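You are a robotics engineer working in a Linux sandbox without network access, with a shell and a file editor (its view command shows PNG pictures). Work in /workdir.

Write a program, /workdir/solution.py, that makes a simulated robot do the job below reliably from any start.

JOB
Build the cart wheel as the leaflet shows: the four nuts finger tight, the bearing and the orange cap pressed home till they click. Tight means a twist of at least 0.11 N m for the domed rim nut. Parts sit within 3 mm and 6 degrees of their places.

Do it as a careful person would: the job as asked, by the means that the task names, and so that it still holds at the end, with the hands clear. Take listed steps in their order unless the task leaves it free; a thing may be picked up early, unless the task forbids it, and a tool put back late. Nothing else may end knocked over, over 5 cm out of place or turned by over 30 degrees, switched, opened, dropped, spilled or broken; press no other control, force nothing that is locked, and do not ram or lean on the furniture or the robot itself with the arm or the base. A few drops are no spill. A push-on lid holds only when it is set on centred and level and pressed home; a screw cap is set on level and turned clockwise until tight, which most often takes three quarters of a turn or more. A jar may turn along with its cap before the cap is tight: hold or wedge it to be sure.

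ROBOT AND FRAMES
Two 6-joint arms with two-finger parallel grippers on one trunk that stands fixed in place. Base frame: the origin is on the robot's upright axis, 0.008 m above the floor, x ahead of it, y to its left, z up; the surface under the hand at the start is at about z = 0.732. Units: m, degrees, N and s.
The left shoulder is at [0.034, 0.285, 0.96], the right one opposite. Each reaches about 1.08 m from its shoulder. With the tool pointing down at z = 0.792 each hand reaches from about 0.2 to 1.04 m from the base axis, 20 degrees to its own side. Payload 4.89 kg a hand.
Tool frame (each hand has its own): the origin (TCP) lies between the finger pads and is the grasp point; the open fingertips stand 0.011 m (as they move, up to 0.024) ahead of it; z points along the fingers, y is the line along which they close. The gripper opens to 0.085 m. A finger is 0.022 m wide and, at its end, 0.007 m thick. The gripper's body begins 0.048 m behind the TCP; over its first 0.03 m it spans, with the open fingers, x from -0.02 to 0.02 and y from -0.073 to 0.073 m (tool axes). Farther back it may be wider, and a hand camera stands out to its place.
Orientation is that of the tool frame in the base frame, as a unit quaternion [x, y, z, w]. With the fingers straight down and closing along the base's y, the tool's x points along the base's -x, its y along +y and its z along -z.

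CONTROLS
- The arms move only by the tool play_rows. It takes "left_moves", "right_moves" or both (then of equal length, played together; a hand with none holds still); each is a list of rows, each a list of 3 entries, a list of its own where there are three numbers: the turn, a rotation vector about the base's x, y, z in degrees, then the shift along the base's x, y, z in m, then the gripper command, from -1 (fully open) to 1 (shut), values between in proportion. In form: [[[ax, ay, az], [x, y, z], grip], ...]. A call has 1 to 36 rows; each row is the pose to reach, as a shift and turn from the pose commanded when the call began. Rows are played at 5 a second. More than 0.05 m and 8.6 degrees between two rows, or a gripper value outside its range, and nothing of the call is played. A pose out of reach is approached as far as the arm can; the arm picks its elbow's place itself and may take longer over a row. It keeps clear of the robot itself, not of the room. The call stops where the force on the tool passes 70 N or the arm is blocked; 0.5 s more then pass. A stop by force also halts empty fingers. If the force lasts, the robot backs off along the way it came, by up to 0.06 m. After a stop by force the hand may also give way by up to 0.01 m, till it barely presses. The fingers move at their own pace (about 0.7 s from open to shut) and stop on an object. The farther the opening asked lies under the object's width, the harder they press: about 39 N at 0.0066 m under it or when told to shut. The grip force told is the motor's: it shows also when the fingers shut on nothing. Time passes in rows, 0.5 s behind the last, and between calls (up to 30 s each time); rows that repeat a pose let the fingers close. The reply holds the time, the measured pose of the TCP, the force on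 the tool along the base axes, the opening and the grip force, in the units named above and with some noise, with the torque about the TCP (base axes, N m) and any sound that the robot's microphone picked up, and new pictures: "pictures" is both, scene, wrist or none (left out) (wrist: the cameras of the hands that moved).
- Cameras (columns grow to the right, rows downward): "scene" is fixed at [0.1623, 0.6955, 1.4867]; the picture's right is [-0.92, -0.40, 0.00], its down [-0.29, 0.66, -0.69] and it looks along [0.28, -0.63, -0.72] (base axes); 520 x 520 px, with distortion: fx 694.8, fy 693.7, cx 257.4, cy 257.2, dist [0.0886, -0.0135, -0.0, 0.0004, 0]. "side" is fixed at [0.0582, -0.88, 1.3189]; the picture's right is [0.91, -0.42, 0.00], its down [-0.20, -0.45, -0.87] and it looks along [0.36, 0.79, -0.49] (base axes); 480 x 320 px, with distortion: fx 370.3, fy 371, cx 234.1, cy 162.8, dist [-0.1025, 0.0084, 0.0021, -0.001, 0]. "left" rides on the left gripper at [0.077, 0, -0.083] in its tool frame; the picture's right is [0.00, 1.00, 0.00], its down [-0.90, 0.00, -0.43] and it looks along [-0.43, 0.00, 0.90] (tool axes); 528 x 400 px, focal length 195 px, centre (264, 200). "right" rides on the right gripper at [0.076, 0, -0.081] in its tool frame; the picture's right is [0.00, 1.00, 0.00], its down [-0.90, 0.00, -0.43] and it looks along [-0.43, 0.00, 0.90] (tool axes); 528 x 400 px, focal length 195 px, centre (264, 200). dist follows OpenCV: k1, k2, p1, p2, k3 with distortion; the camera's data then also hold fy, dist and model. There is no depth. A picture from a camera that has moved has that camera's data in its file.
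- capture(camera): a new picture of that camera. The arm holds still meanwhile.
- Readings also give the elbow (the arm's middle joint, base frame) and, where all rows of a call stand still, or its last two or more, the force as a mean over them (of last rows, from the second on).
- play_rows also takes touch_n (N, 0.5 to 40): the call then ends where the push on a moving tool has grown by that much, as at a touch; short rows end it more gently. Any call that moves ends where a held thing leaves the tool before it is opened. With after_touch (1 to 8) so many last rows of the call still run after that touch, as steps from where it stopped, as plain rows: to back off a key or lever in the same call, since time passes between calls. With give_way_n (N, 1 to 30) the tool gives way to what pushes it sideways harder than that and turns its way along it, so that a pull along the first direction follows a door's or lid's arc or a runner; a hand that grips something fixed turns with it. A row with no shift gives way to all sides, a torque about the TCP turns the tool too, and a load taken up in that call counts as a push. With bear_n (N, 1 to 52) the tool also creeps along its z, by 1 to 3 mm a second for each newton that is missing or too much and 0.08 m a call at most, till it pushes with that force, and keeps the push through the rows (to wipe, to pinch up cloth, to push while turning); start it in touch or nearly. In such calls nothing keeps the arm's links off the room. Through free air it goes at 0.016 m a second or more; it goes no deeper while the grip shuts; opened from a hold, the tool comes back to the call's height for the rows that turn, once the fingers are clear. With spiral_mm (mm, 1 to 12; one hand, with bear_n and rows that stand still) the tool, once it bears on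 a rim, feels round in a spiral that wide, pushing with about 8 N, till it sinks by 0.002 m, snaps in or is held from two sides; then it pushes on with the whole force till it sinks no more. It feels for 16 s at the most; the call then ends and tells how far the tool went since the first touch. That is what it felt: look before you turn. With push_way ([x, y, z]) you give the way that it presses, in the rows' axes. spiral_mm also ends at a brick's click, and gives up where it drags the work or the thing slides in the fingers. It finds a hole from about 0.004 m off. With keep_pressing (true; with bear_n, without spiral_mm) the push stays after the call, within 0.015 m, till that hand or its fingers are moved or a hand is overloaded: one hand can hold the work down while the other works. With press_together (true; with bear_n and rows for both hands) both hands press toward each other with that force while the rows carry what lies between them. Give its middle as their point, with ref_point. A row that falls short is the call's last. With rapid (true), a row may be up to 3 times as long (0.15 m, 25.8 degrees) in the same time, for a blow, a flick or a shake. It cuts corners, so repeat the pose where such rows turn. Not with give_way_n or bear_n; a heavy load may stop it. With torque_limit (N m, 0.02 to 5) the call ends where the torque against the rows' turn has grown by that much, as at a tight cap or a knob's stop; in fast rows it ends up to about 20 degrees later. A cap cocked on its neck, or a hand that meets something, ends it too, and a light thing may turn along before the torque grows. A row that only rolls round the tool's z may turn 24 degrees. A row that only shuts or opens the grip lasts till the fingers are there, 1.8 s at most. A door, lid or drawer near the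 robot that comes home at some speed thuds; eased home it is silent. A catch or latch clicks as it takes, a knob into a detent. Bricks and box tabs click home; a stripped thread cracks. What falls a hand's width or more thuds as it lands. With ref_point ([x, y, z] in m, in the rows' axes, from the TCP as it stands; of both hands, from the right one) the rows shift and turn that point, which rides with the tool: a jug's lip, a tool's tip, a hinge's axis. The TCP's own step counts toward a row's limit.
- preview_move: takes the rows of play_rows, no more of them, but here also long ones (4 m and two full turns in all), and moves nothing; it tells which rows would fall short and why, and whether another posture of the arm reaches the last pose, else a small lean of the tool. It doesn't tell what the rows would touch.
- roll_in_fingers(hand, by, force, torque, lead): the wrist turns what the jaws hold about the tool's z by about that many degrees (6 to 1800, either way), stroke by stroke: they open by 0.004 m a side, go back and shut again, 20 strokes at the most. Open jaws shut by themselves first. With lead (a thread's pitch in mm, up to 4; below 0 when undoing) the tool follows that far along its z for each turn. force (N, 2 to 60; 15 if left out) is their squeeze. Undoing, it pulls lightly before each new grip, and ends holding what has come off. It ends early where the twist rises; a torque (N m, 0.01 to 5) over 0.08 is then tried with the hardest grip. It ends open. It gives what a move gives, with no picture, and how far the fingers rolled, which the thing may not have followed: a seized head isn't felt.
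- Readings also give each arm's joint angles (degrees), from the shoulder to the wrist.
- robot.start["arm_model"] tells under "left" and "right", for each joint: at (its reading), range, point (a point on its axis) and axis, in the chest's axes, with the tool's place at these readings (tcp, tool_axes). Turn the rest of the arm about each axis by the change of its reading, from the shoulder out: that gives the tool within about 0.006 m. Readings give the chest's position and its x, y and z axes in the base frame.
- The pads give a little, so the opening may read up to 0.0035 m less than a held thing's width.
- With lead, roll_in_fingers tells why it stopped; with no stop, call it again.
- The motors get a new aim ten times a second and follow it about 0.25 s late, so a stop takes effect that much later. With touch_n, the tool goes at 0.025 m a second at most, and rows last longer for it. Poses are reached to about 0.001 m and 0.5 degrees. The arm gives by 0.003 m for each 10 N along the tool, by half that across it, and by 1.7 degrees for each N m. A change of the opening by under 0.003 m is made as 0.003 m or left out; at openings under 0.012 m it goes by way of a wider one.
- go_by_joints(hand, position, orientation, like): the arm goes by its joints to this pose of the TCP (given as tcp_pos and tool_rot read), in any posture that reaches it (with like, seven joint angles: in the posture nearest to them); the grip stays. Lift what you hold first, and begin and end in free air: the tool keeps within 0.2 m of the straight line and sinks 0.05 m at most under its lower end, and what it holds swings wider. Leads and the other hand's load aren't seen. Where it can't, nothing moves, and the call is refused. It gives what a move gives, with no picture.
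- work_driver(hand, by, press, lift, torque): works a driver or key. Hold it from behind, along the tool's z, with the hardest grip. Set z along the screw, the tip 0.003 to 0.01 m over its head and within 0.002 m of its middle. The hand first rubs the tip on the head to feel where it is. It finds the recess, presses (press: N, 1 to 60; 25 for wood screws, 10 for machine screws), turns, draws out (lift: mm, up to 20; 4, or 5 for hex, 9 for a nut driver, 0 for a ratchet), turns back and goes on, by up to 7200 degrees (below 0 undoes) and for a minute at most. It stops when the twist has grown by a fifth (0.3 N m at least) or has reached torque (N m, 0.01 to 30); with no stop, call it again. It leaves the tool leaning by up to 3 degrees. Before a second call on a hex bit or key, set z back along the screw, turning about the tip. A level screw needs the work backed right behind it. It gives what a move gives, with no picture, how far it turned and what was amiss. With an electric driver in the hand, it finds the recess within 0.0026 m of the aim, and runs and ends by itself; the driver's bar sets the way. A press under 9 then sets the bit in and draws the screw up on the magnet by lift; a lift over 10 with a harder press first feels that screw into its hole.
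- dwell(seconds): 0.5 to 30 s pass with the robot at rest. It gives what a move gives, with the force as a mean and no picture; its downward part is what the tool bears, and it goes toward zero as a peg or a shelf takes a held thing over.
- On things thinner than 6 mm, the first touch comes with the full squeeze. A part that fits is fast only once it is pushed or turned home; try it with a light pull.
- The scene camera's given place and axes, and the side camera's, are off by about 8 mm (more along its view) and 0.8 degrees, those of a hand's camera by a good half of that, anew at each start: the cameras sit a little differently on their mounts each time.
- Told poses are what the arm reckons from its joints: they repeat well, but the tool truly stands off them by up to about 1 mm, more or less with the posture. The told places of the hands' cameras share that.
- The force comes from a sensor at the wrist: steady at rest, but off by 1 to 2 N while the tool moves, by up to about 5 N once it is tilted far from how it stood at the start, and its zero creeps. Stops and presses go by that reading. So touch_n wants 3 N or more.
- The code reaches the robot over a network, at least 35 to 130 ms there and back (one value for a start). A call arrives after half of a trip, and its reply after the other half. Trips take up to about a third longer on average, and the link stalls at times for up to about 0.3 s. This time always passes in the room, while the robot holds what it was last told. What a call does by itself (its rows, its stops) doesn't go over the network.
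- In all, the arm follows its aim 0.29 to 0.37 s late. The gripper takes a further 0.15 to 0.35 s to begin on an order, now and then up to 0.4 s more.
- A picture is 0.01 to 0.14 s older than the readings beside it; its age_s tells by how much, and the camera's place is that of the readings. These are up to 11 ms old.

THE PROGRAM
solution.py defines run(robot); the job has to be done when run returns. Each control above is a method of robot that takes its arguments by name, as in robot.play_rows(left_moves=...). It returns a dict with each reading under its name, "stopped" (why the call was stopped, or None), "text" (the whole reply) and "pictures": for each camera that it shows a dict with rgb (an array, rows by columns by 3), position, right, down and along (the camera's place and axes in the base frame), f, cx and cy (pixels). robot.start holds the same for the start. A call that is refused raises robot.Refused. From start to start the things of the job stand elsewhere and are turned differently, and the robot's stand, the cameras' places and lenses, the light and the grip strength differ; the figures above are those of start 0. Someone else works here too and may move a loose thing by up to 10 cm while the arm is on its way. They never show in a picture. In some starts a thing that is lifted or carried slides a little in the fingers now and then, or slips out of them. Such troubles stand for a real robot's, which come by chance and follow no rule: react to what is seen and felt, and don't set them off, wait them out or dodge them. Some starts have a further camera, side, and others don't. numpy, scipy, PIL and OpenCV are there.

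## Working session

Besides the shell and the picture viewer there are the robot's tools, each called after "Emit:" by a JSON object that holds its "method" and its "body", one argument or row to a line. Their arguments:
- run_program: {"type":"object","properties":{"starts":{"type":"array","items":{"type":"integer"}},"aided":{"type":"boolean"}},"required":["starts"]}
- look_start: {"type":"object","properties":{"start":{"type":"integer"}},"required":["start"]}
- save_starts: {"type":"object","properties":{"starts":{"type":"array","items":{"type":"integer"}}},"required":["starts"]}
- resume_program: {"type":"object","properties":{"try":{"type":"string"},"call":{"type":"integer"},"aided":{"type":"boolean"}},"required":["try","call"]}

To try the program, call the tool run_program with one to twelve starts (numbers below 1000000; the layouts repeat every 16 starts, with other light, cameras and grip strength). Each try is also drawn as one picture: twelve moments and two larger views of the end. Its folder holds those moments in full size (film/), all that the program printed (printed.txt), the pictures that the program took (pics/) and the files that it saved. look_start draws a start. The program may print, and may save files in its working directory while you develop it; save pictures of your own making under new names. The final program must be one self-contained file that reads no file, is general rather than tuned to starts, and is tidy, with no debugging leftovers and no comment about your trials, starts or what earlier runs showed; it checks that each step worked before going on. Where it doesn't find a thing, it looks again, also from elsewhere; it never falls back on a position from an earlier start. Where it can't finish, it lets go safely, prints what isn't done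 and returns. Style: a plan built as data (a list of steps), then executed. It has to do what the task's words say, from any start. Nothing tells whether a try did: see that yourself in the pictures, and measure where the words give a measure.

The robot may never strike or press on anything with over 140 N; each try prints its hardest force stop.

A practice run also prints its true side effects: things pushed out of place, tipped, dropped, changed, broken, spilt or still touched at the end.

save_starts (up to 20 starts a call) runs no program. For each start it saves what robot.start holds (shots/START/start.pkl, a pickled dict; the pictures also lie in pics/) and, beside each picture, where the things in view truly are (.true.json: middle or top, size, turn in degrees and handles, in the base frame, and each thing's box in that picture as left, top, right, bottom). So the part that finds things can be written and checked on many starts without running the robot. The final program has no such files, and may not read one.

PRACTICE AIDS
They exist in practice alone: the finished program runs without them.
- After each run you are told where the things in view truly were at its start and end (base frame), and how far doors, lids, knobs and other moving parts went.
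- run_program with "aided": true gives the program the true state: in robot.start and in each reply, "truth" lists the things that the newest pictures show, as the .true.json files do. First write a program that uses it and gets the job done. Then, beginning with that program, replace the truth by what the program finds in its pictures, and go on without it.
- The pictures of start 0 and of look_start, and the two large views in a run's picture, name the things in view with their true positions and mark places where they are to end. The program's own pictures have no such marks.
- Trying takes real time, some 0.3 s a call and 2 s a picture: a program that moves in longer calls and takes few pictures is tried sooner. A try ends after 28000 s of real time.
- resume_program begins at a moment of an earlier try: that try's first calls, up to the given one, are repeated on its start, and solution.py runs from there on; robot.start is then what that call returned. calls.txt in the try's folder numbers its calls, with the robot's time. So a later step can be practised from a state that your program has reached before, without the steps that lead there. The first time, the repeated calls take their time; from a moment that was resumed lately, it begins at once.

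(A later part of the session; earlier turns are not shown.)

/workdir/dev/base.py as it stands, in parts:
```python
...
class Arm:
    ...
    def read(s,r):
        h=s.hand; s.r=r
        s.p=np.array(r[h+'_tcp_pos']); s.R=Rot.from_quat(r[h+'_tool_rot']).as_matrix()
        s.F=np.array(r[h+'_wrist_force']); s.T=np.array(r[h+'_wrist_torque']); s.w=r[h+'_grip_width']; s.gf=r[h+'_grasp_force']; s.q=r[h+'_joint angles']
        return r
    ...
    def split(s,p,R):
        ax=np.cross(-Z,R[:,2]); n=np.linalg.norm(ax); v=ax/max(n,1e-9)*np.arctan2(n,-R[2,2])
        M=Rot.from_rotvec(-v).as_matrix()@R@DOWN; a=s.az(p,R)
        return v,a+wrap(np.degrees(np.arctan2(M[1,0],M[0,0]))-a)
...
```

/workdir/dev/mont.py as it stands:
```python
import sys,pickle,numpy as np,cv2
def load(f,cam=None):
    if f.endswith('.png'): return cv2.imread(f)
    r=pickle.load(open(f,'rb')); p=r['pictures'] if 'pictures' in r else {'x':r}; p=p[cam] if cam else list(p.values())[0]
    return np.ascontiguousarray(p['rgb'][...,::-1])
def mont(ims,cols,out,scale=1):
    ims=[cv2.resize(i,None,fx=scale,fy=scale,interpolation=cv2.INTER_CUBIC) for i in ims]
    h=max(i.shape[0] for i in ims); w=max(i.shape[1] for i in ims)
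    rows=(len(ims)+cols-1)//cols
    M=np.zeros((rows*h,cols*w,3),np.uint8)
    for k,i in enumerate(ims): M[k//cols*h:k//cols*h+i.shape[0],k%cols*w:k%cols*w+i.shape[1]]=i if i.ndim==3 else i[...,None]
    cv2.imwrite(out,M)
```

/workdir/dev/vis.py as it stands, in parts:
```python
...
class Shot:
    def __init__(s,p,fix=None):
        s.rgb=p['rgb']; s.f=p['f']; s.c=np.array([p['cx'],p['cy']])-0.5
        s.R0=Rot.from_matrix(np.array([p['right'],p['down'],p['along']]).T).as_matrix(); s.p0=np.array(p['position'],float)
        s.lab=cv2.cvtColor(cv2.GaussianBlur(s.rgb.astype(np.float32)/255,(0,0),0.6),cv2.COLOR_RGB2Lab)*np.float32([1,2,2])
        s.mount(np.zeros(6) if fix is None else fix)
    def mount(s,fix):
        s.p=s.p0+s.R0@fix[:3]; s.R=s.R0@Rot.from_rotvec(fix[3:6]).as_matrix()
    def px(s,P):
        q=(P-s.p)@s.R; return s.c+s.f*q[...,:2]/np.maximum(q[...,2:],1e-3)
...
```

```bash
cd /workdir; sed -n '/^def reach/,$p' solution.py; ls runs/013_start97 | head -20; ls runs/013_start97/pics | head -5
```

```text
def reach(A,p,R):
    w=p-0.242*R[:,2]-A.base; a=np.radians(A.az(p,R)); u=np.array([np.cos(a),np.sin(a),0]); n=np.cross(Z,u)
    l=np.cross(R[:,2],n); w=w-0.1*l/np.linalg.norm(l); return np.hypot(w@u,w[2])
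def run(robot):
    L=Arm(robot,'left'); A=Arm(robot,'right'); D={}
    def snap(A,tag,p,R=DOWN,w=None):
        r=A.go(p,R,w,step=0.05,astep=20,rapid=True,hold=2,pictures='wrist')
        D[tag]=dict(pic=r['pictures'][A.hand],truth=r['truth'],p=A.p,R=A.R,w=A.w)
    snap(L,'overL',[0.55,0.42,1.05])
    snap(A,'over0',[0.58,-0.22,1.0]); snap(A,'over1',[0.58,0.0,1.0])
    t=things(robot.start,'wheel rim')[0]; c=np.array(t['centre']); zb=c[2]-0.038; c[2]=zb; B=rot(Z,t['yaw']+90)
    def calib(A,tag):
        az=A.az(c,DOWN)
        for k,(yaw,tx,ty,off,h) in enumerate([(-120,0,0,0.03,0.05),(0,0,25,0.0,0.06),(0,0,-20,0.0,0.05),(120,0,0,0.03,0.05)]):
            Rz=rot(Z,az+yaw); R=Rz@rot(X,tx)@rot(Y,ty)@DOWN; p=c+Rz@[off,0,h+0.056]
            if reach(A,p,R)>0.8: R=Rz@rot(X,25)@DOWN
            snap(A,f'{tag}{k}',p,R)
    calib(A,'cal')
    A.go(A.cp+[0,0,0.04])
    for k,(x,y) in enumerate([(-0.07,0.07),(-0.07,-0.17),(-0.05,-0.42),(0.15,-0.42),(0.15,-0.17)]):
        p=c+B@[x,y,0.14]
        while reach(A,p,DOWN)>0.8: p[0]-=0.01
        snap(A,f'sur{k}',p)
    T={}
    for v in [robot.start]+list(D.values()):
        for t in v['truth']: T[t['name'],tuple(np.round(t['centre'],2))]=t
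    todo=[t for t in T.values() if t['name'].split()[-1] in('nut','tube','bearing','cap','plate')]
    todo+=[dict(name='washers',centre=c+B@[-0.128,y,0]) for y in (0.074,-0.05)]
    k=0
    while todo:
        todo.sort(key=lambda t:np.linalg.norm(np.array(t['centre'])-A.p)); t=todo.pop(0); k+=1
        q=np.array(t['centre']); q[2]=zb
        A.go([A.cp[0],A.cp[1],zb+0.11])
        for j,dy in enumerate((-0.05,0.05)):
            p=q+[0.05,dy,0.07]
            while reach(A,p,DOWN)>0.8: p[0]-=0.01
            while reach(A,p,DOWN)<0.16: p[0]+=0.01
            if np.linalg.norm((q+[0.05,0,0]-c)[:2])<0.24: p[2]=zb+0.105
            if j==0: A.go([p[0],p[1],zb+0.11],step=0.049)
            snap(A,f"{t['name'].split()[-1]}{k}_{j}",p); D[f"{t['name'].split()[-1]}{k}_{j}"]['target']=t
    A.go([A.cp[0],A.cp[1],zb+0.12]); A.go([0.5,-0.35,0.9])
    for q in ([0.27,-0.49,0.77],[0.32,-0.42,0.77],[0.4,-0.3,0.8]):
        r=robot.preview_move(right_moves=[[[0,0,0],(np.array(q)-A.cp).tolist(),-1]]); D.setdefault('prev',[]).append(r)
    calib(L,'lcal')
    q=np.array(things(L.r,'tyre')[0]['centre'] if things(L.r,'tyre') else things(robot.start,'tyre')[0]['centre']); q[2]=zb
    snap(L,'tyre0',q+[0.02,-0.06,0.17]); snap(L,'tyre1',q+[0.02,0.099,0.13])
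    pickle.dump(D,open('D.pkl','wb'))
D.pkl
calls.txt
film
film.png
log.txt
pics
printed.txt
solution.py
000_left.json
000_left.png
000_right.json
000_right.png
000_scene.json
```

```bash
cd /workdir; cat > dev/ds.py <<'E'
import pickle,numpy as np,cv2,sys
sys.path.insert(0,'/workdir/dev')
from mont import mont
S=[97,99,100,101,102,104,105,106,109,110,111]
def D(s): return pickle.load(open(f'/workdir/runs/013_start{s}/D.pkl','rb'))
def bgr(v): return np.ascontiguousarray(v['pic']['rgb'][...,::-1])
E
python3 -c "
import sys; sys.path.insert(0,'dev')
from ds import *
d=D(97); print(list(d.keys()))
for r in d['prev']: print({k:v for k,v in r.items() if k not in('truth',)})
print(d['over0']['truth'][:3])
mont([bgr(d[k]) for k in ['overL','over1','over0','sur0','sur1','sur2','sur3','sur4','tyre0']],3,'v/a.png')
"
```

```text
['overL', 'over0', 'over1', 'cal0', 'cal1', 'cal2', 'cal3', 'sur0', 'sur1', 'sur2', 'sur3', 'sur4', 'plate1_0', 'plate1_1', 'nut2_0', 'nut2_1', 'washers3_0', 'washers3_1', 'washers4_0', 'washers4_1', 'nut5_0', 'nut5_1', 'nut6_0', 'nut6_1', 'nut7_0', 'nut7_1', 'tube8_0', 'tube8_1', 'cap9_0', 'cap9_1', 'bearing10_0', 'bearing10_1', 'prev', 'lcal0', 'lcal1', 'lcal2', 'lcal3', 'tyre0', 'tyre1']
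{'stopped': None, 'text': "right hand would fall short: row 1 (row 1: the arm would meet the robot's body; short by 0.067 m and 0.0 degrees; another posture of the arm reaches the last pose)", 'right hand would fall short': "row 1 (row 1: the arm would meet the robot's body; short by 0.067 m and 0.0 degrees; another posture of the arm reaches the last pose)", 'pictures': {}}
{'stopped': None, 'text': "right hand would fall short: row 1 (row 1: the arm would meet the robot's body; short by 0.015 m and 0.0 degrees; no clear posture reaches the last pose from here; it does with the tool turned by [-11.0, 11.0, 0.0] degrees about the base axes)", 'right hand would fall short': "row 1 (row 1: the arm would meet the robot's body; short by 0.015 m and 0.0 degrees; no clear posture reaches the last pose from here; it does with the tool turned by [-11.0, 11.0, 0.0] degrees about the base axes)", 'pictures': {}}
{'stopped': None, 'text': 'every row is in reach', 'every row is in reach': '', 'pictures': {}}
[{'name': 'flat-free tyre', 'centre': [0.527, 0.362, 0.774], 'size': [0.25, 0.25, 0.053], 'yaw': 14.0, 'tilt': 0, 'foot_top_z': [0.748, 0.801]}, {'name': 'rim face plate', 'centre': [0.603, -0.207, 0.755], 'size': [0.172, 0.172, 0.014], 'yaw': -64.0, 'tilt': 0, 'foot_top_z': [0.748, 0.762]}, {'name': 'bearing spacer tube', 'centre': [0.434, -0.446, 0.746], 'size': [0.022, 0.021, 0.042], 'yaw': 8.0, 'tilt': 90, 'foot_top_z': [0.736, 0.757]}]
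```

View /workdir/v/a.png

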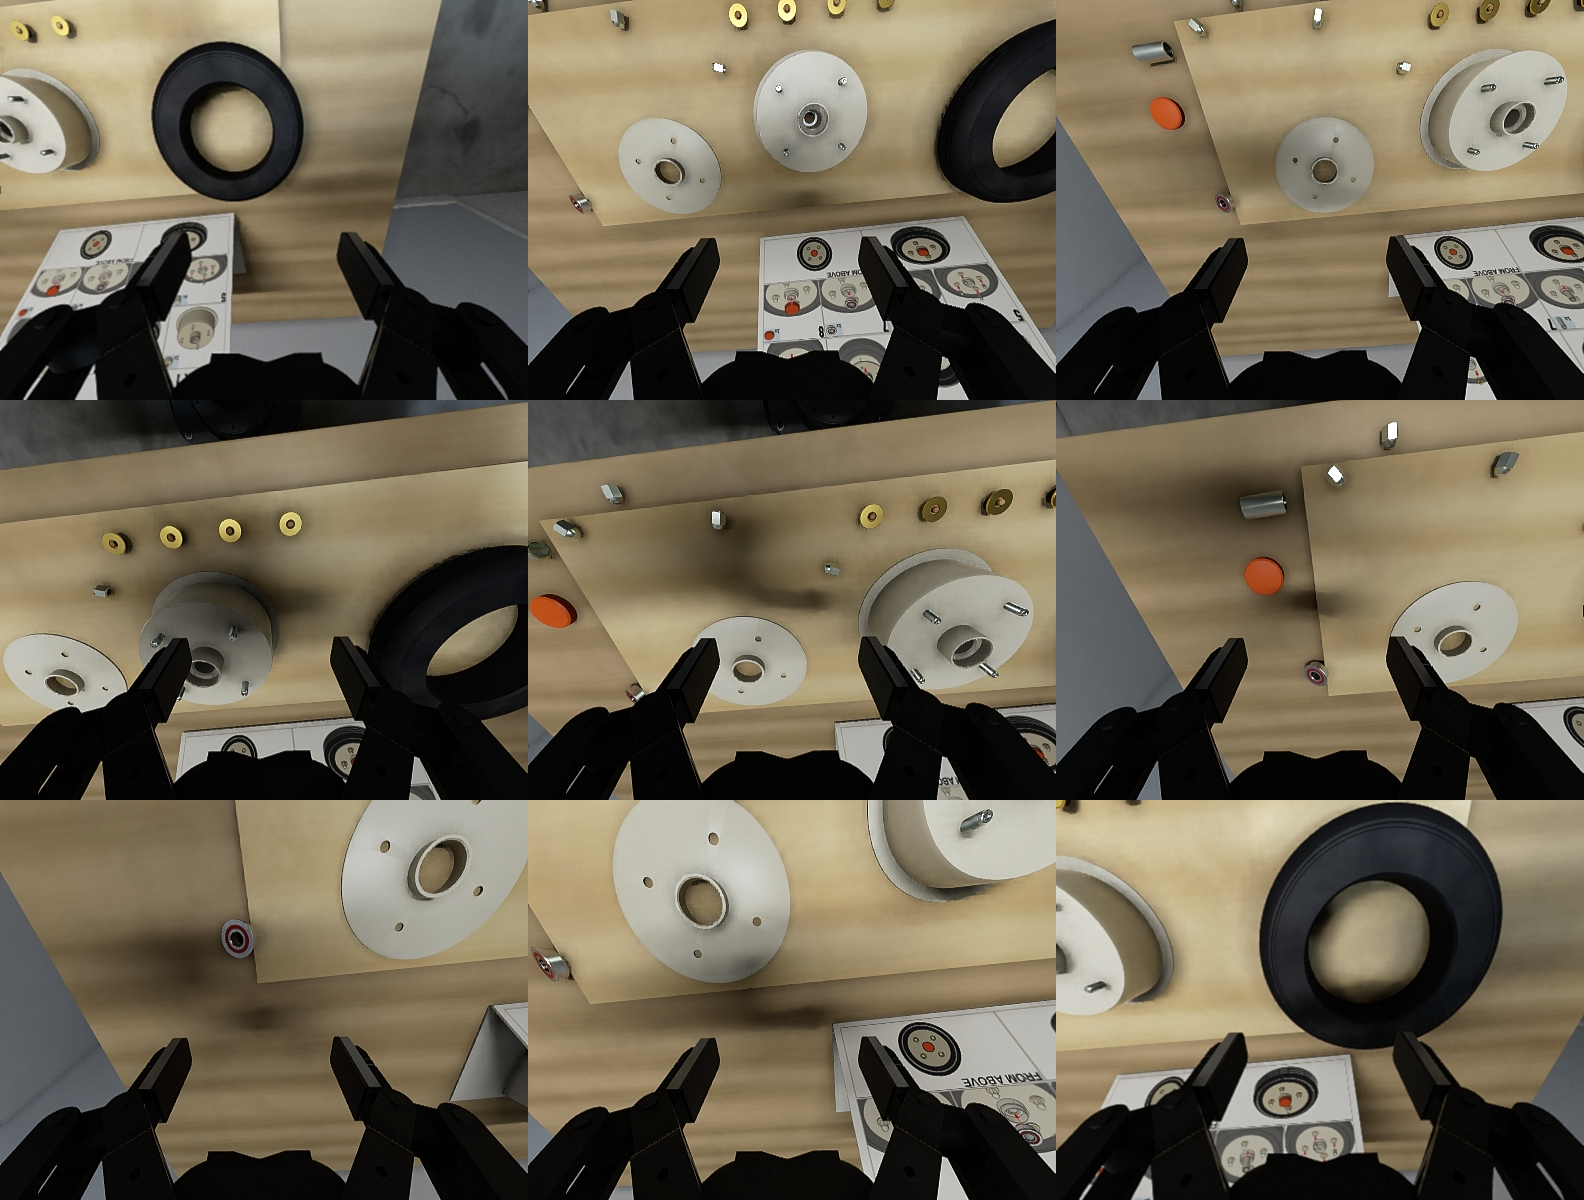

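View /workdir/start0/pics/000_scene.png

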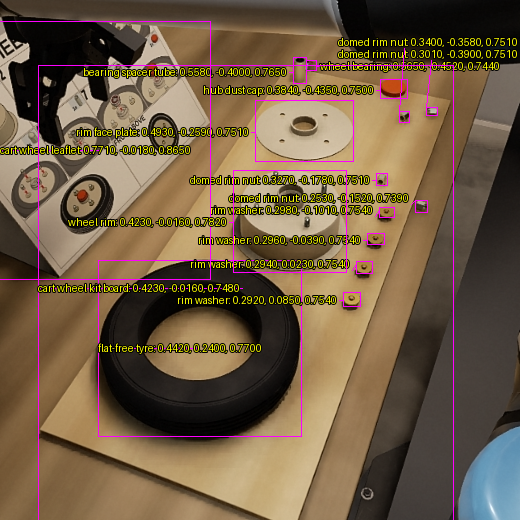

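```bash
cd /workdir; python3 -c "
import sys; sys.path.insert(0,'dev')
from ds import *
from vis import *
ims=[]
for s in S:
    d=D(s)
    for k,v in d.items():
        if k.startswith('nut'):
            sh=Shot(v['pic']); u=sh.px(np.array(v['target']['centre'])).round().astype(int)
            im=cv2.copyMakeBorder(bgr(v),40,40,40,40,0)[u[1]+12:u[1]+68,u[0]+12:u[0]+68]
            im=cv2.resize(im,None,fx=2.5,fy=2.5,interpolation=cv2.INTER_CUBIC); cv2.putText(im,f'{s} {k[3:]}',(2,10),0,0.35,(0,0,255)); ims.append(im)
mont(ims,12,'v/a.png')
print(len(ims))
"
```

```text
88
```

View /workdir/v/a.png

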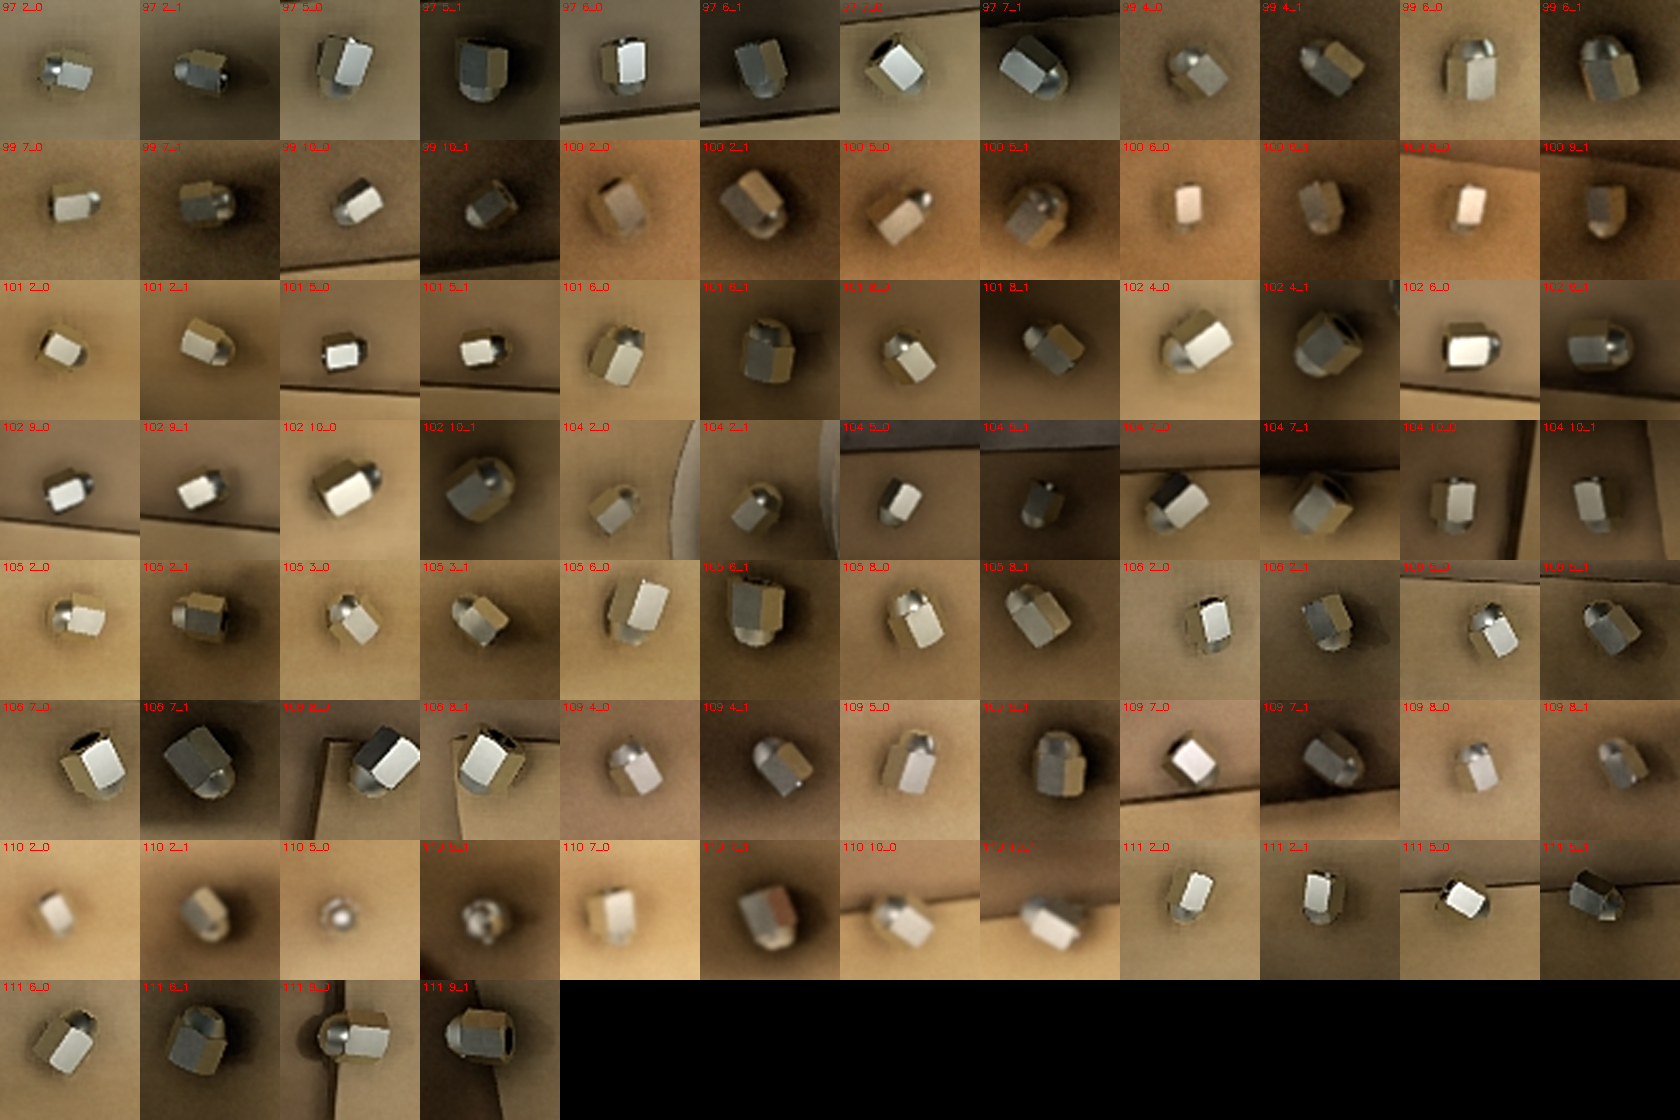

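```bash
cd /workdir; cat > dev/lay.py <<'E'
import json,glob,numpy as np,cv2
def things(s):
    T={}
    for f in glob.glob(f'/workdir/shots/{s}/**/*.true.json',recursive=True):
        j=json.load(open(f)); j=j if isinstance(j,list) else j.get('things',j)
        for t in j: T[t['name'],tuple(t['centre'])]=t
    return list(T.values())
if __name__=='__main__':
    im=np.full((700,1400,3),255,np.uint8); P=lambda q:(int(700-q[1]*1000),int(400-q[0]*1000))
    cv2.rectangle(im,P((-.16,-.425)),P((.16,.425)),(0,0,0)); cv2.circle(im,P((0,0)),125,(0,0,0))
    col=dict(nut=(255,0,0),tube=(0,160,0),bearing=(0,0,255),cap=(0,140,255),plate=(160,160,160),tyre=(90,90,90),washer=(0,200,200))
    names=set()
    for s in range(16):
        T=things(s); r=[t for t in T if t['name']=='wheel rim' or 'board' in t['name']][0]; a=np.radians(r['yaw']+90); B=np.array([[np.cos(a),-np.sin(a)],[np.sin(a),np.cos(a)]])
        for t in T:
            names.add(t['name']); q=B.T@(np.array(t['centre'])-r['centre'])[:2]; k=t['name'].split()[-1]
            if k in col: cv2.circle(im,P(q),int(t['size'][0]*500),col[k]); cv2.putText(im,str(s),P(q),0,0.35,col[k])
            if k=='leaflet': print(s,'rim',r['centre'],r['yaw'],'leaflet',q.round(3),t['size'],t['yaw']-r['yaw'],t['foot_top_z'])
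    print(names); cv2.imwrite('/workdir/v/a.png',im)
E
python3 dev/lay.py
```

```text
0 rim [0.423, -0.016, 0.782] -88.0 leaflet [ 0.348 -0.014] [0.42, 0.193, 0.265] -6.0 [0.732, 0.997]
1 rim [0.518, 0.03, 0.797] -84.0 leaflet [0.318 0.093] [0.42, 0.193, 0.265] 1.0 [0.747, 1.012]
2 rim [0.536, -0.074, 0.786] -89.0 leaflet [0.333 0.13 ] [0.42, 0.193, 0.265] -11.0 [0.736, 1.002]
4 rim [0.468, -0.137, 0.798] -97.0 leaflet [ 0.333 -0.056] [0.42, 0.193, 0.265] -4.0 [0.748, 1.013]
5 rim [0.451, 0.041, 0.795] -92.0 leaflet [ 0.35 -0.05] [0.42, 0.193, 0.265] -16.0 [0.745, 1.01]
6 rim [0.495, 0.04, 0.79] -96.0 leaflet [ 0.317 -0.101] [0.42, 0.193, 0.265] 8.0 [0.74, 1.005]
8 rim [0.509, -0.012, 0.794] -88.0 leaflet [ 0.356 -0.   ] [0.42, 0.193, 0.265] 9.0 [0.744, 1.009]
9 rim [0.52, 0.007, 0.799] -86.0 leaflet [0.298 0.084] [0.42, 0.193, 0.265] -2.0 [0.749, 1.014]
10 rim [0.475, -0.029, 0.78] -92.0 leaflet [ 0.35  -0.051] [0.42, 0.193, 0.265] -18.0 [0.73, 0.996]
13 rim [0.594, 0.085, 0.799] -83.0 leaflet [ 0.311 -0.061] [0.42, 0.193, 0.265] 2.0 [0.749, 1.014]
14 rim [0.583, -0.02, 0.792] -84.0 leaflet [0.326 0.04 ] [0.42, 0.193, 0.265] 11.0 [0.742, 1.008]
15 rim [0.449, 0.083, 0.781] -87.0 leaflet [ 0.36  -0.037] [0.42, 0.193, 0.265] -9.0 [0.731, 0.997]
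{'flat-free tyre', 'wheel bearing', 'domed rim nut', 'wheel rim', 'hub dust cap', 'rim washer', 'cart wheel leaflet', 'rim face plate', 'cart wheel kit board', 'bearing spacer tube'}
```

View /workdir/v/a.png

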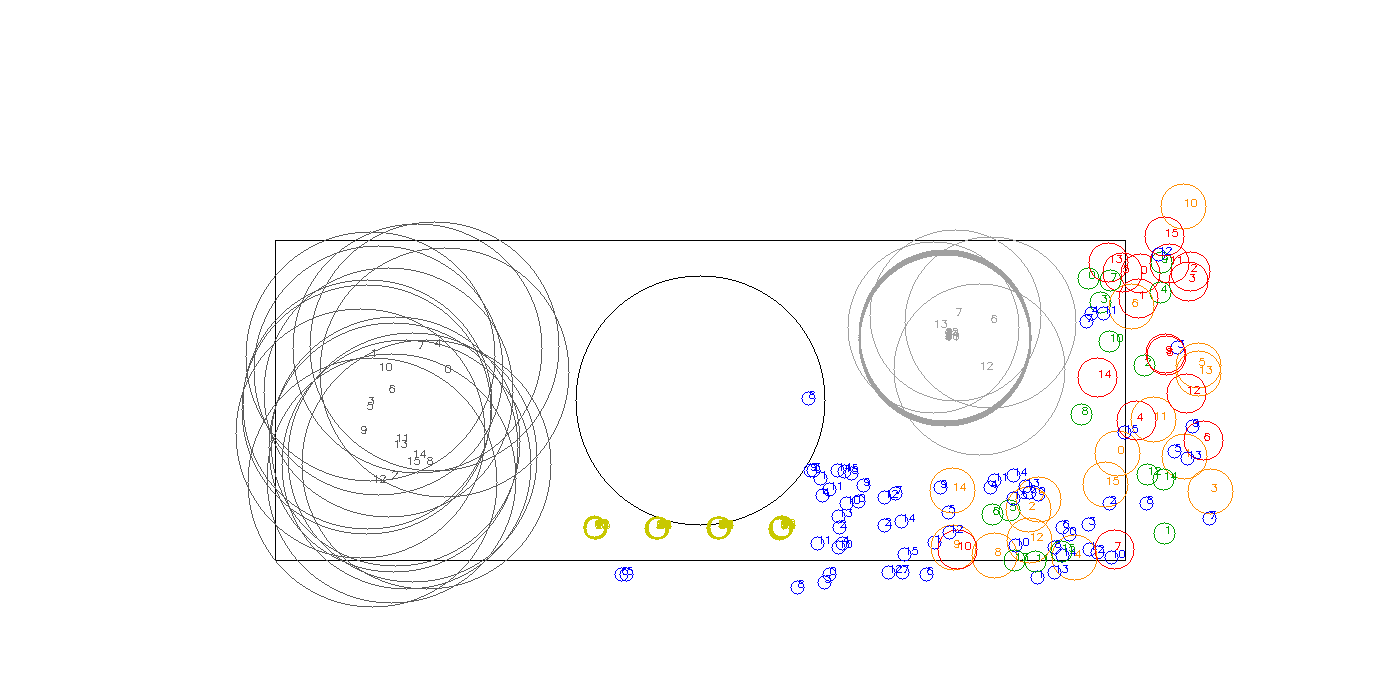

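```bash
cd /workdir; mkdir -p src; cat > src/a_head.py <<'E'
import itertools
from dataclasses import dataclass, field

import cv2
import numpy as np
from scipy.optimize import least_squares
from scipy.spatial.transform import Rotation

X, Y, Z = np.eye(3)
DOWN = np.diag([-1.0, 1.0, -1.0])


def unit(v):
    return v / (np.linalg.norm(v, axis=-1, keepdims=True) + 1e-12)


def rotation(vector):
    """Matrix of a rotation vector given in degrees."""
    return Rotation.from_rotvec(np.radians(vector)).as_matrix()


def rotvec(matrix):
    return np.degrees(Rotation.from_matrix(matrix).as_rotvec())


def swing(a, b):
    """Rotation vector of the shortest turn that takes direction a to direction b."""
    normal = np.cross(a, b)
    return unit(normal) * np.degrees(np.arctan2(np.linalg.norm(normal), a @ b))


def heading(degrees):
    a = np.radians(degrees)
    return np.stack([np.cos(a), np.sin(a), np.zeros_like(a)], -1)


def bearing_of(v):
    return np.degrees(np.arctan2(v[1], v[0]))


def wrap(degrees, period=360):
    return (degrees + period / 2) % period - period / 2


def apart(a, b):
    """Level distance."""
    return np.linalg.norm((np.asarray(a) - b)[..., :2], axis=-1)


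def at_height(point, z):
    return np.array([point[0], point[1], z])


def grid(centre, half, step):
    """Points of a box grid around centre."""
    axes = [np.arange(-int(h / s), int(h / s) + 1) * s for h, s in np.broadcast(half, step)]
    return centre + np.stack(np.meshgrid(*axes, indexing="ij"), -1).reshape(-1, 3)
E
cat > src/b_vision.py <<'E'


class Shot:
    """A picture of a hand camera with the camera's corrected place."""

    FREE_ROWS = 228
    TONES = np.float32([[1 / 3, -1, 2], [1 / 3, -1, -2], [1 / 3, 2, 0]])

    def __init__(self, picture, mount):
        self.rgb = cv2.GaussianBlur(np.float32(picture["rgb"]), (0, 0), 0.6)
        self.tone = np.log(self.rgb + 20) @ self.TONES
        self.f = picture["f"]
        self.middle = np.array([picture["cx"], picture["cy"]]) - 0.5
        self.told_eye = np.array(picture["position"], float)
        self.told_axes = rotation(rotvec(np.array([picture[k] for k in ("right", "down", "along")]).T))
        self.fields = {}
        self.remount(mount)

    def remount(self, mount):
        self.eye = self.told_eye + self.told_axes @ mount[:3]
        self.axes = self.told_axes @ rotation(np.degrees(mount[3:]))

    def pixel(self, points):
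        q = (points - self.eye) @ self.axes
        return self.middle + self.f * q[..., :2] / np.maximum(q[..., 2:], 1e-3)

    def on_level(self, pixel, z):
        ray = self.axes @ np.append((pixel - self.middle) / self.f, 1)
        return self.eye + ray * (z - self.eye[2]) / min(ray[2], -1e-3)

    def shows(self, pixels, border=3):
        return ((pixels > border) & (pixels < [self.rgb.shape[1] - border, self.FREE_ROWS])).all(-1)

    def sample(self, image, pixels, how=cv2.INTER_LINEAR):
        return cv2.remap(image, np.float32(pixels), None, how, borderMode=cv2.BORDER_REPLICATE)

    def across(self, points, tangents):
        """Pixels of outline points, and the directions across the outline there."""
        pixels = self.pixel(points)
        along = unit(self.pixel(points + 1e-4 * tangents) - pixels)
        return pixels, along[..., ::-1] * [1, -1]

    def edge_field(self, blur):
        """Edge directions as doubled angles, each with a strength that saturates at one."""
        if blur not in self.fields:
            gx, gy = (cv2.Sobel(self.tone, -1, *order) / 8 for order in ((1, 0), (0, 1)))
            tensor = np.stack([(gx * gx - gy * gy).sum(2), (2 * gx * gy).sum(2), (gx * gx + gy * gy).sum(2)], -1)
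            strength = tensor[..., :2] / (tensor[..., 2:] + 0.04 ** 2)
            self.fields[blur] = cv2.GaussianBlur(strength, (0, 0), blur)
        return self.fields[blur]

    def support(self, outline, places, blur):
        """How well the picture's edges follow an outline shifted to each of the places."""
        pixels, n = self.across(outline[0] + places[:, None], outline[1])
        parts = np.array_split(pixels, len(pixels) // 30000 + 1)
        edges = np.concatenate([self.sample(self.edge_field(blur), part) for part in parts])
        match = edges[..., 0] * (n[..., 0] ** 2 - n[..., 1] ** 2) + edges[..., 1] * 2 * n[..., 0] * n[..., 1]
        seen = self.shows(pixels)
        return (match * seen).sum(1) / np.maximum(seen.sum(1), 0.6 * seen.shape[1])

    def nearest_edges(self, outline, reach):
        """The strongest edge within reach pixels across the outline at each of its points."""
        pixels, normals = self.across(*outline)
        steps = np.arange(-reach - 0.5, reach + 0.6, 0.25)
        line = self.sample(self.rgb, pixels[:, None] + normals[:, None] * steps[:, None], cv2.INTER_CUBIC) @ self.TONES
        slope = np.linalg.norm(line[:, 4:] - line[:, :-4], axis=2)
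        peak = np.clip(slope.argmax(1), 1, slope.shape[1] - 2)
        before, top, after = (slope[np.arange(len(peak)), peak + k] for k in (-1, 0, 1))
        good = (top >= before) & (top >= after) & (top > 4) & self.shows(pixels)
        shift = steps[peak + 2] + good * 0.125 * (before - after) / np.minimum(before - 2 * top + after, -1e-6)
        return pixels + normals * shift[:, None], normals, good


def rings(*circles, count=48):
    """Outline (points and tangents) of level circles given as (radius, height)."""
    out = heading(np.arange(count) * 360 / count)
    return (np.concatenate([r * out + h * Z for r, h in circles]), np.tile(np.cross(Z, out), (len(circles), 1)))


def best_place(shots, outline, places, blur):
    score = np.mean([shot.support(outline, places, blur) for shot in shots], 0)
    return places[score.argmax()], score.max()


def fit_outline(shots, outline_of, x, reaches=(3, 2, 1.5), prior=lambda x: []):
    """Parameters x for which outline_of(x, shot) lies on the edges of all shots."""
    for reach in reaches:
        found = [shot.nearest_edges(outline_of(x, shot), reach) for shot in shots]
        x = fit_edges(shots, found, outline_of, x, reach / 5, prior)
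    return x


def fit_edges(shots, found, outline_of, x, spread, prior):
    def misses(x):
        return np.concatenate([((shot.pixel(outline_of(x, shot)[0]) - edges) * normals).sum(1)[good]
                               for shot, (edges, normals, good) in zip(shots, found)] + [prior(x), [0]])
    return least_squares(misses, x, loss="cauchy", f_scale=spread, x_scale=0.001, max_nfev=30).x
E
cat > dev/t1.py <<'E'
import sys,time; sys.path.insert(0,'/workdir/dev')
from ds import *
exec(open('/workdir/src/a_head.py').read()+open('/workdir/src/b_vision.py').read())
np.set_printoptions(precision=2,suppress=True,linewidth=170)
def true(d,name,tags=None):
    for k,v in d.items():
        if k!='prev' and (tags is None or k in tags):
            for t in v['truth']:
                if t['name'].endswith(name): return t
def calib(shots,top):
    ring=rings((0.0727,0),count=120)
    found=[]
    for s in shots:
        p,sc=best_place([s],rings((0.0727,0)),grid(top,(0.02,0.02,0.02),0.002),1.5)
        p=fit_outline([s],lambda x,s:(ring[0]+x,ring[1]),p)
        found.append(s.nearest_edges((ring[0]+p,ring[1]),1.5))
    def outline(x,s):
        s.remount(x[3:]); return ring[0]+x[:3],ring[1]
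    prior=lambda x:x[3:]/[0.03,0.03,0.05,0.05,0.05,0.05]
    x=fit_edges(shots,found,outline,np.r_[top,np.zeros(6)],3,prior)
    return fit_outline(shots,outline,x,prior=prior)
if __name__=='__main__':
  M={}
  for s in S:
    d=D(s); t0=time.time()
    sh=[Shot(d[k]['pic'],np.zeros(6)) for k in('over0','over1')]
    G=grid(np.array([0.6,0,0.808]),(0.27,0.25,0.024),(0.005,0.005,0.008))
    o=rings((0.0727,0),(0.019,0.02),count=24)
    sc=np.mean([x.support(o,G,2) for x in sh],0); p=G[sc.argmax()]
    c=np.array(true(d,'wheel rim')['centre'])+[0,0,0.0177]
    print(s,'coarse',(p-c)*1e3,round(sc.max(),2),round(sc[apart(G,p)>0.04].max(),2),round(time.time()-t0,1),end=' ')
    for tag in('cal','lcal'):
        x=calib([Shot(d[f'{tag}{k}']['pic'],np.zeros(6)) for k in range(4)],p); M[s,tag]=x
        print('|',(x[:3]-c)*1e3,x[3:6]*1e3,np.degrees(x[6:]),end=' ')
    print(round(time.time()-t0,1))
  pickle.dump(M,open('/workdir/dev/M.pkl','wb'))
E
python3 dev/t1.py
```

```text
97 coarse [-3.  -5.  -3.7] 0.45 0.3 1.2 | [-0.21  0.37 -0.23] [ 2.36 -0.96  1.01] [-0.27  0.09  0.56] | [-0.02  1.14  0.15] [0.18 1.78 4.86] [-1.07  0.2  -0.28] 1.8
99 coarse [-27.  -11.  -21.7] 0.16 0.16 1.0 | [ -9.04  -1.99 -32.24] [-0.97 10.65 14.89] [3.98 0.78 0.39] | [-14.47   0.99 -39.77] [-4.88 -9.59 17.93] [0.36 0.49 0.05] 1.8
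100 coarse [ 2.  -3.  -2.7] 0.53 0.26 0.9 | [-0.54  0.19  0.09] [ 3.97 -1.02  0.68] [-0.2  -0.13  0.07] | [ 0.28  0.11 -0.54] [ 3.42  2.2  -5.21] [-0.33 -0.18 -0.25] 1.5
101 coarse [ 4.  -1.  -2.7] 0.58 0.3 1.0 | [-0.35 -0.06 -0.08] [ 0.51 -0.58 -4.52] [-0.65  0.44 -0.44] | [-0.14  0.41  0.25] [ 2.29 -2.16 -8.6 ] [ 0.23 -0.05 -0.25] 1.6
102 coarse [ 0.  -5.   5.3] 0.5 0.3 1.1 | [ 0.08 -0.23  0.38] [ 1.79 -0.7   2.97] [-0.57 -0.33  0.15] | [-0.25 -0.14  1.28] [-1.89 -3.81 -0.94] [-0.55 -0.74 -0.44] 1.7
104 coarse [ 6.  -8.   2.3] 0.51 0.29 1.1 | [-0.16 -0.53  0.15] [ 4.41 -4.89 -1.76] [ 0.12  0.23 -0.09] | [-0.58  0.22 -0.13] [-1.68 -3.12 -0.09] [ 0.17 -0.34 -0.17] 1.7
105 coarse [-5.  -2.  -0.7] 0.47 0.3 1.0 | [-0.05 -0.17  0.79] [0.33 2.07 8.05] [-0.23  0.52  0.39] | [-0.01 -0.92  0.99] [ 0.57  4.76 -5.29] [0.37 0.15 0.07] 1.6
106 coarse [0.  4.  7.3] 0.47 0.22 1.0 | [ 0.27 -0.38  0.92] [-3.66 -2.3  12.15] [-0.05  0.3  -0.23] | [ 0.04 -0.22  0.63] [ 2.47  0.68 -1.76] [ 0.24 -0.13  0.3 ] 1.6
109 coarse [-4.   0.  -0.7] 0.51 0.28 0.9 | [-0.18  0.6   0.4 ] [ 0.33  3.92 -2.48] [ 0.04 -0.34 -0.25] | [-0.03 -0.28  0.03] [0.88 5.44 0.29] [-0.24  0.17 -0.19] 1.6
110 coarse [ 2.  -4.  -3.7] 0.47 0.23 1.1 | [-0.05  0.41 -0.18] [ 0.76 -2.53 -6.59] [-0.62  0.59  0.7 ] | [0.12 0.74 0.55] [-2.3  -1.61 -1.87] [ 0.09 -0.21  0.13] 1.8
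111 coarse [-4.  -3.   4.3] 0.41 0.29 1.1 | [-0.82  0.3  -0.47] [3.48 1.05 4.15] [-0.19 -0.29 -0.08] | [0.27 0.17 0.49] [ 4.43 -0.37 -7.66] [-0.38 -0.75 -0.12] 1.7
```

```bash
cd /workdir; cat > dev/t2.py <<'E'
from t1 import *
M=pickle.load(open('/workdir/dev/M.pkl','rb'))
d=D(99); c=np.array(true(d,'wheel rim')['centre'])+[0,0,0.0177]
for tag in('cal','lcal'):
    x=calib([Shot(d[f'{tag}{k}']['pic'],np.zeros(6)) for k in range(4)],c+0.006); M[99,tag]=x; print((x[:3]-c)*1e3)
pickle.dump(M,open('/workdir/dev/M.pkl','wb'))
ims=[]
for s in [97,100,104,109,110,111]:
    d=D(s); sh=Shot(d['sur2']['pic'],M[s,'cal'][3:]); t=sh.tone[:260]
    w=np.median(t[60:228].reshape(-1,3),0); print(s,w)
    rgb=sh.rgb[:260]; wood=np.median(rgb[60:228].reshape(-1,3),0); q=rgb/wood; m=q.mean(2)+0.15
    b=(q[...,2]-(q[...,0]+q[...,1])/2)/m; r=(q[...,0]-q[...,1])/m
    ims+=[bgr(d['sur2'])[:260],np.clip(128+b*200,0,255).astype(np.uint8),np.clip(128+r*200,0,255).astype(np.uint8)]
mont(ims,3,'/workdir/v/a.png')
E
cd dev; python3 t2.py
```

```text
[ 0.03 -0.01 -0.19]
[-0.01  0.06  0.76]
97 [ 4.86 -0.59  0.21]
100 [ 4.89 -1.12  0.58]
104 [ 4.67 -0.89  0.4 ]
109 [ 4.97 -0.75  0.35]
110 [ 5.15 -0.83  0.37]
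111 [ 4.76 -0.77  0.32]
```

View /workdir/v/a.png

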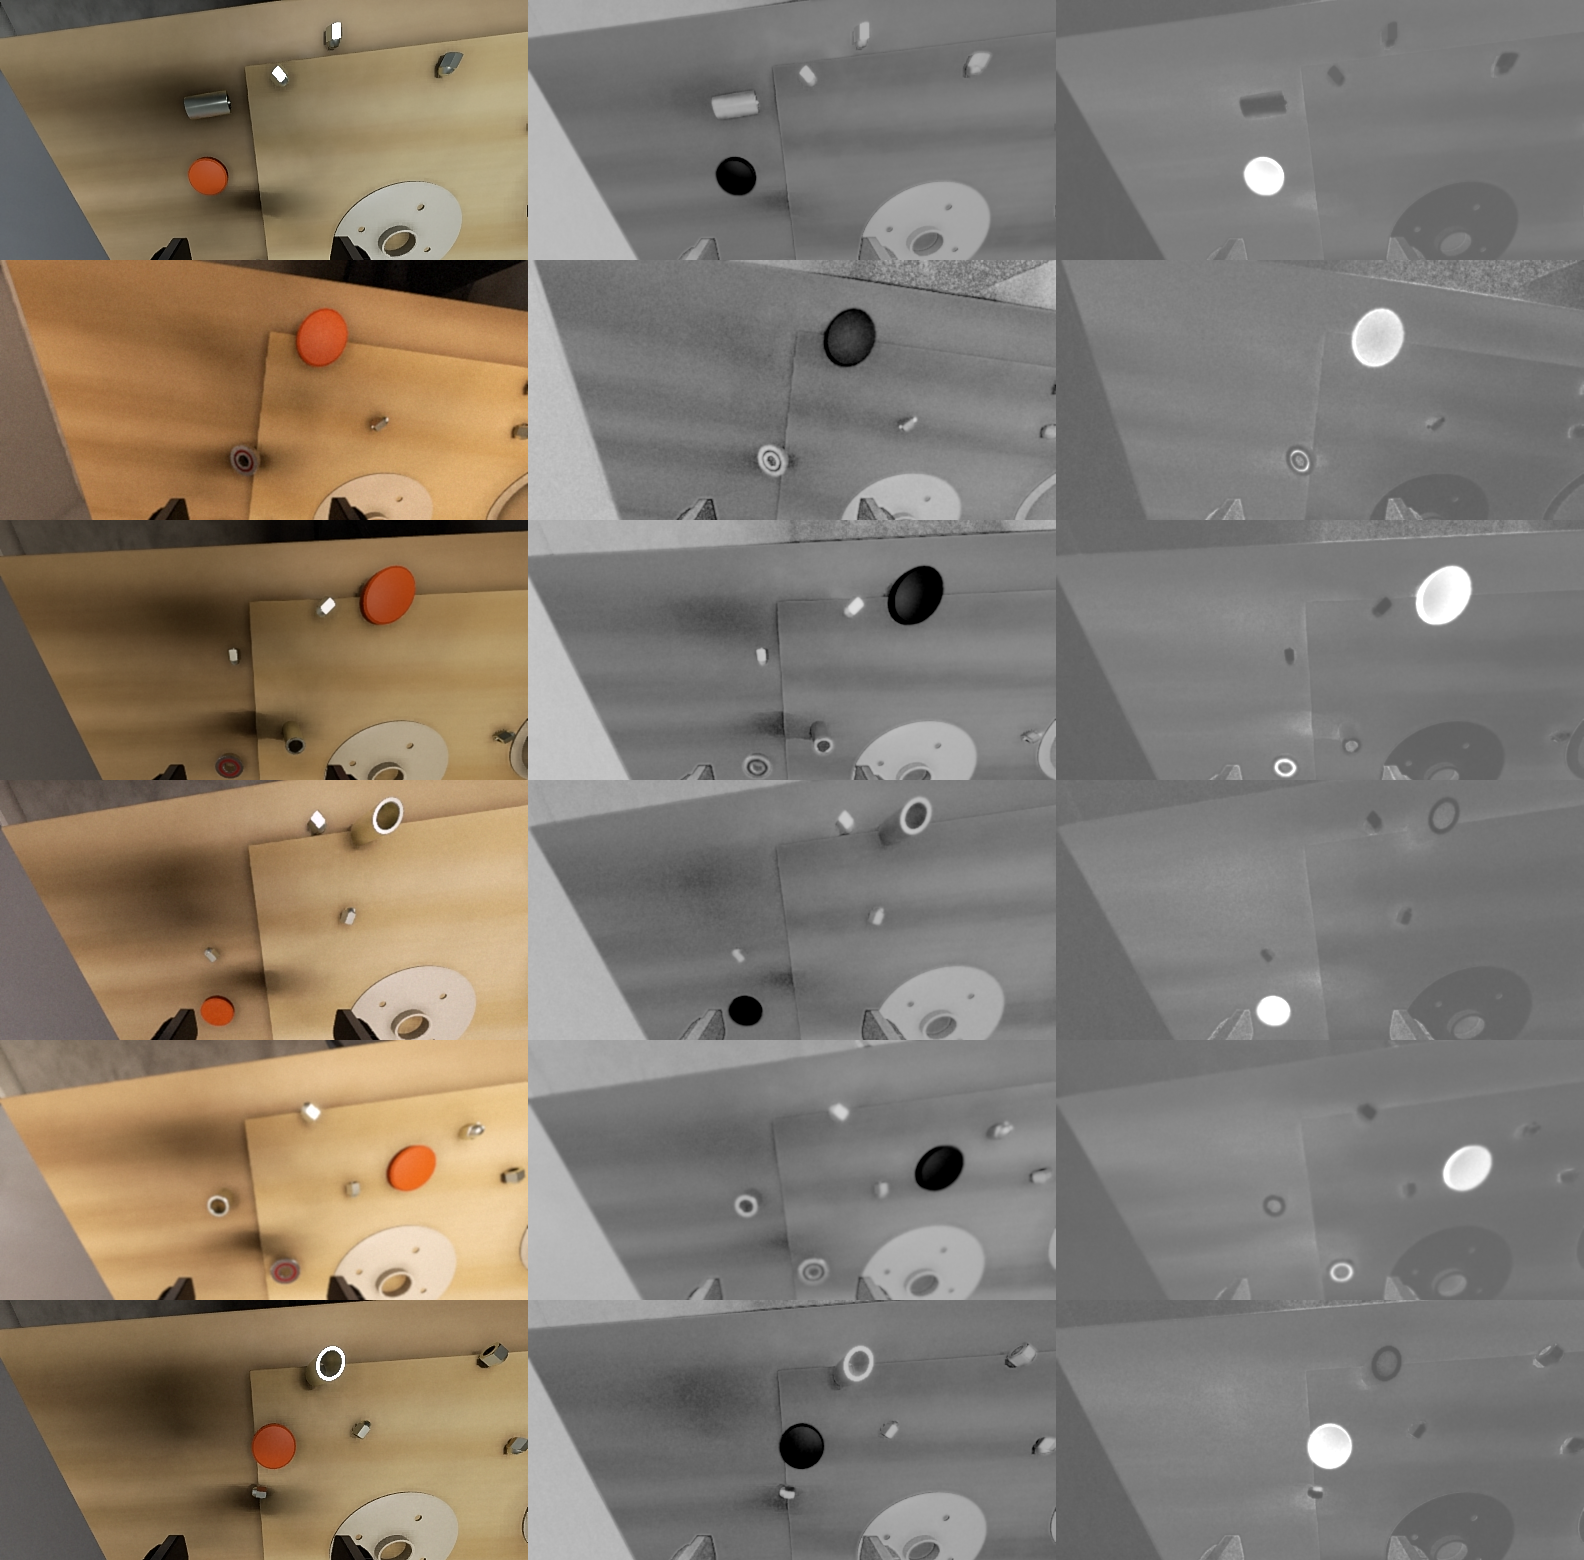

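```bash
cd /workdir; cat > dev/t3.py <<'E'
from t1 import *
M=pickle.load(open('/workdir/dev/M.pkl','rb'))
ims=[]
for s in [97,111,106,110]:
    d=D(s)
    for key in ('bearing','tube','cap','nut','washers'):
        k=[k for k in d if k.startswith(key)][0]; v=d[k]; t=v['target']
        sh=Shot(v['pic'],M[s,'cal'][3:])
        if key=='washers': t=min([x for x in v['truth'] if 'washer' in x['name']],key=lambda x:apart(x['centre'],t['centre']))
        c=at_height(t['centre'],t['foot_top_z'][1])
        P=grid(c,(0.03,0.03,0),0.0004); n=int(len(P)**.5); px=sh.pixel(P.reshape(n,n,3))
        rgb=sh.rgb; wood=np.median(rgb[60:228].reshape(-1,3),0); q=rgb/wood; m=q.mean(2)+0.15
        b=(q[...,2]-(q[...,0]+q[...,1])/2)/m; r=(q[...,0]-q[...,1])/m
        ims+=[sh.sample(bgr(v),px,cv2.INTER_CUBIC),np.clip(128+300*sh.sample(r if key in('bearing','cap') else b,px),0,255).astype(np.uint8)]
mont(ims,10,'/workdir/v/a.png')
E
cd dev; python3 t3.py
```

```text
(no output)
```

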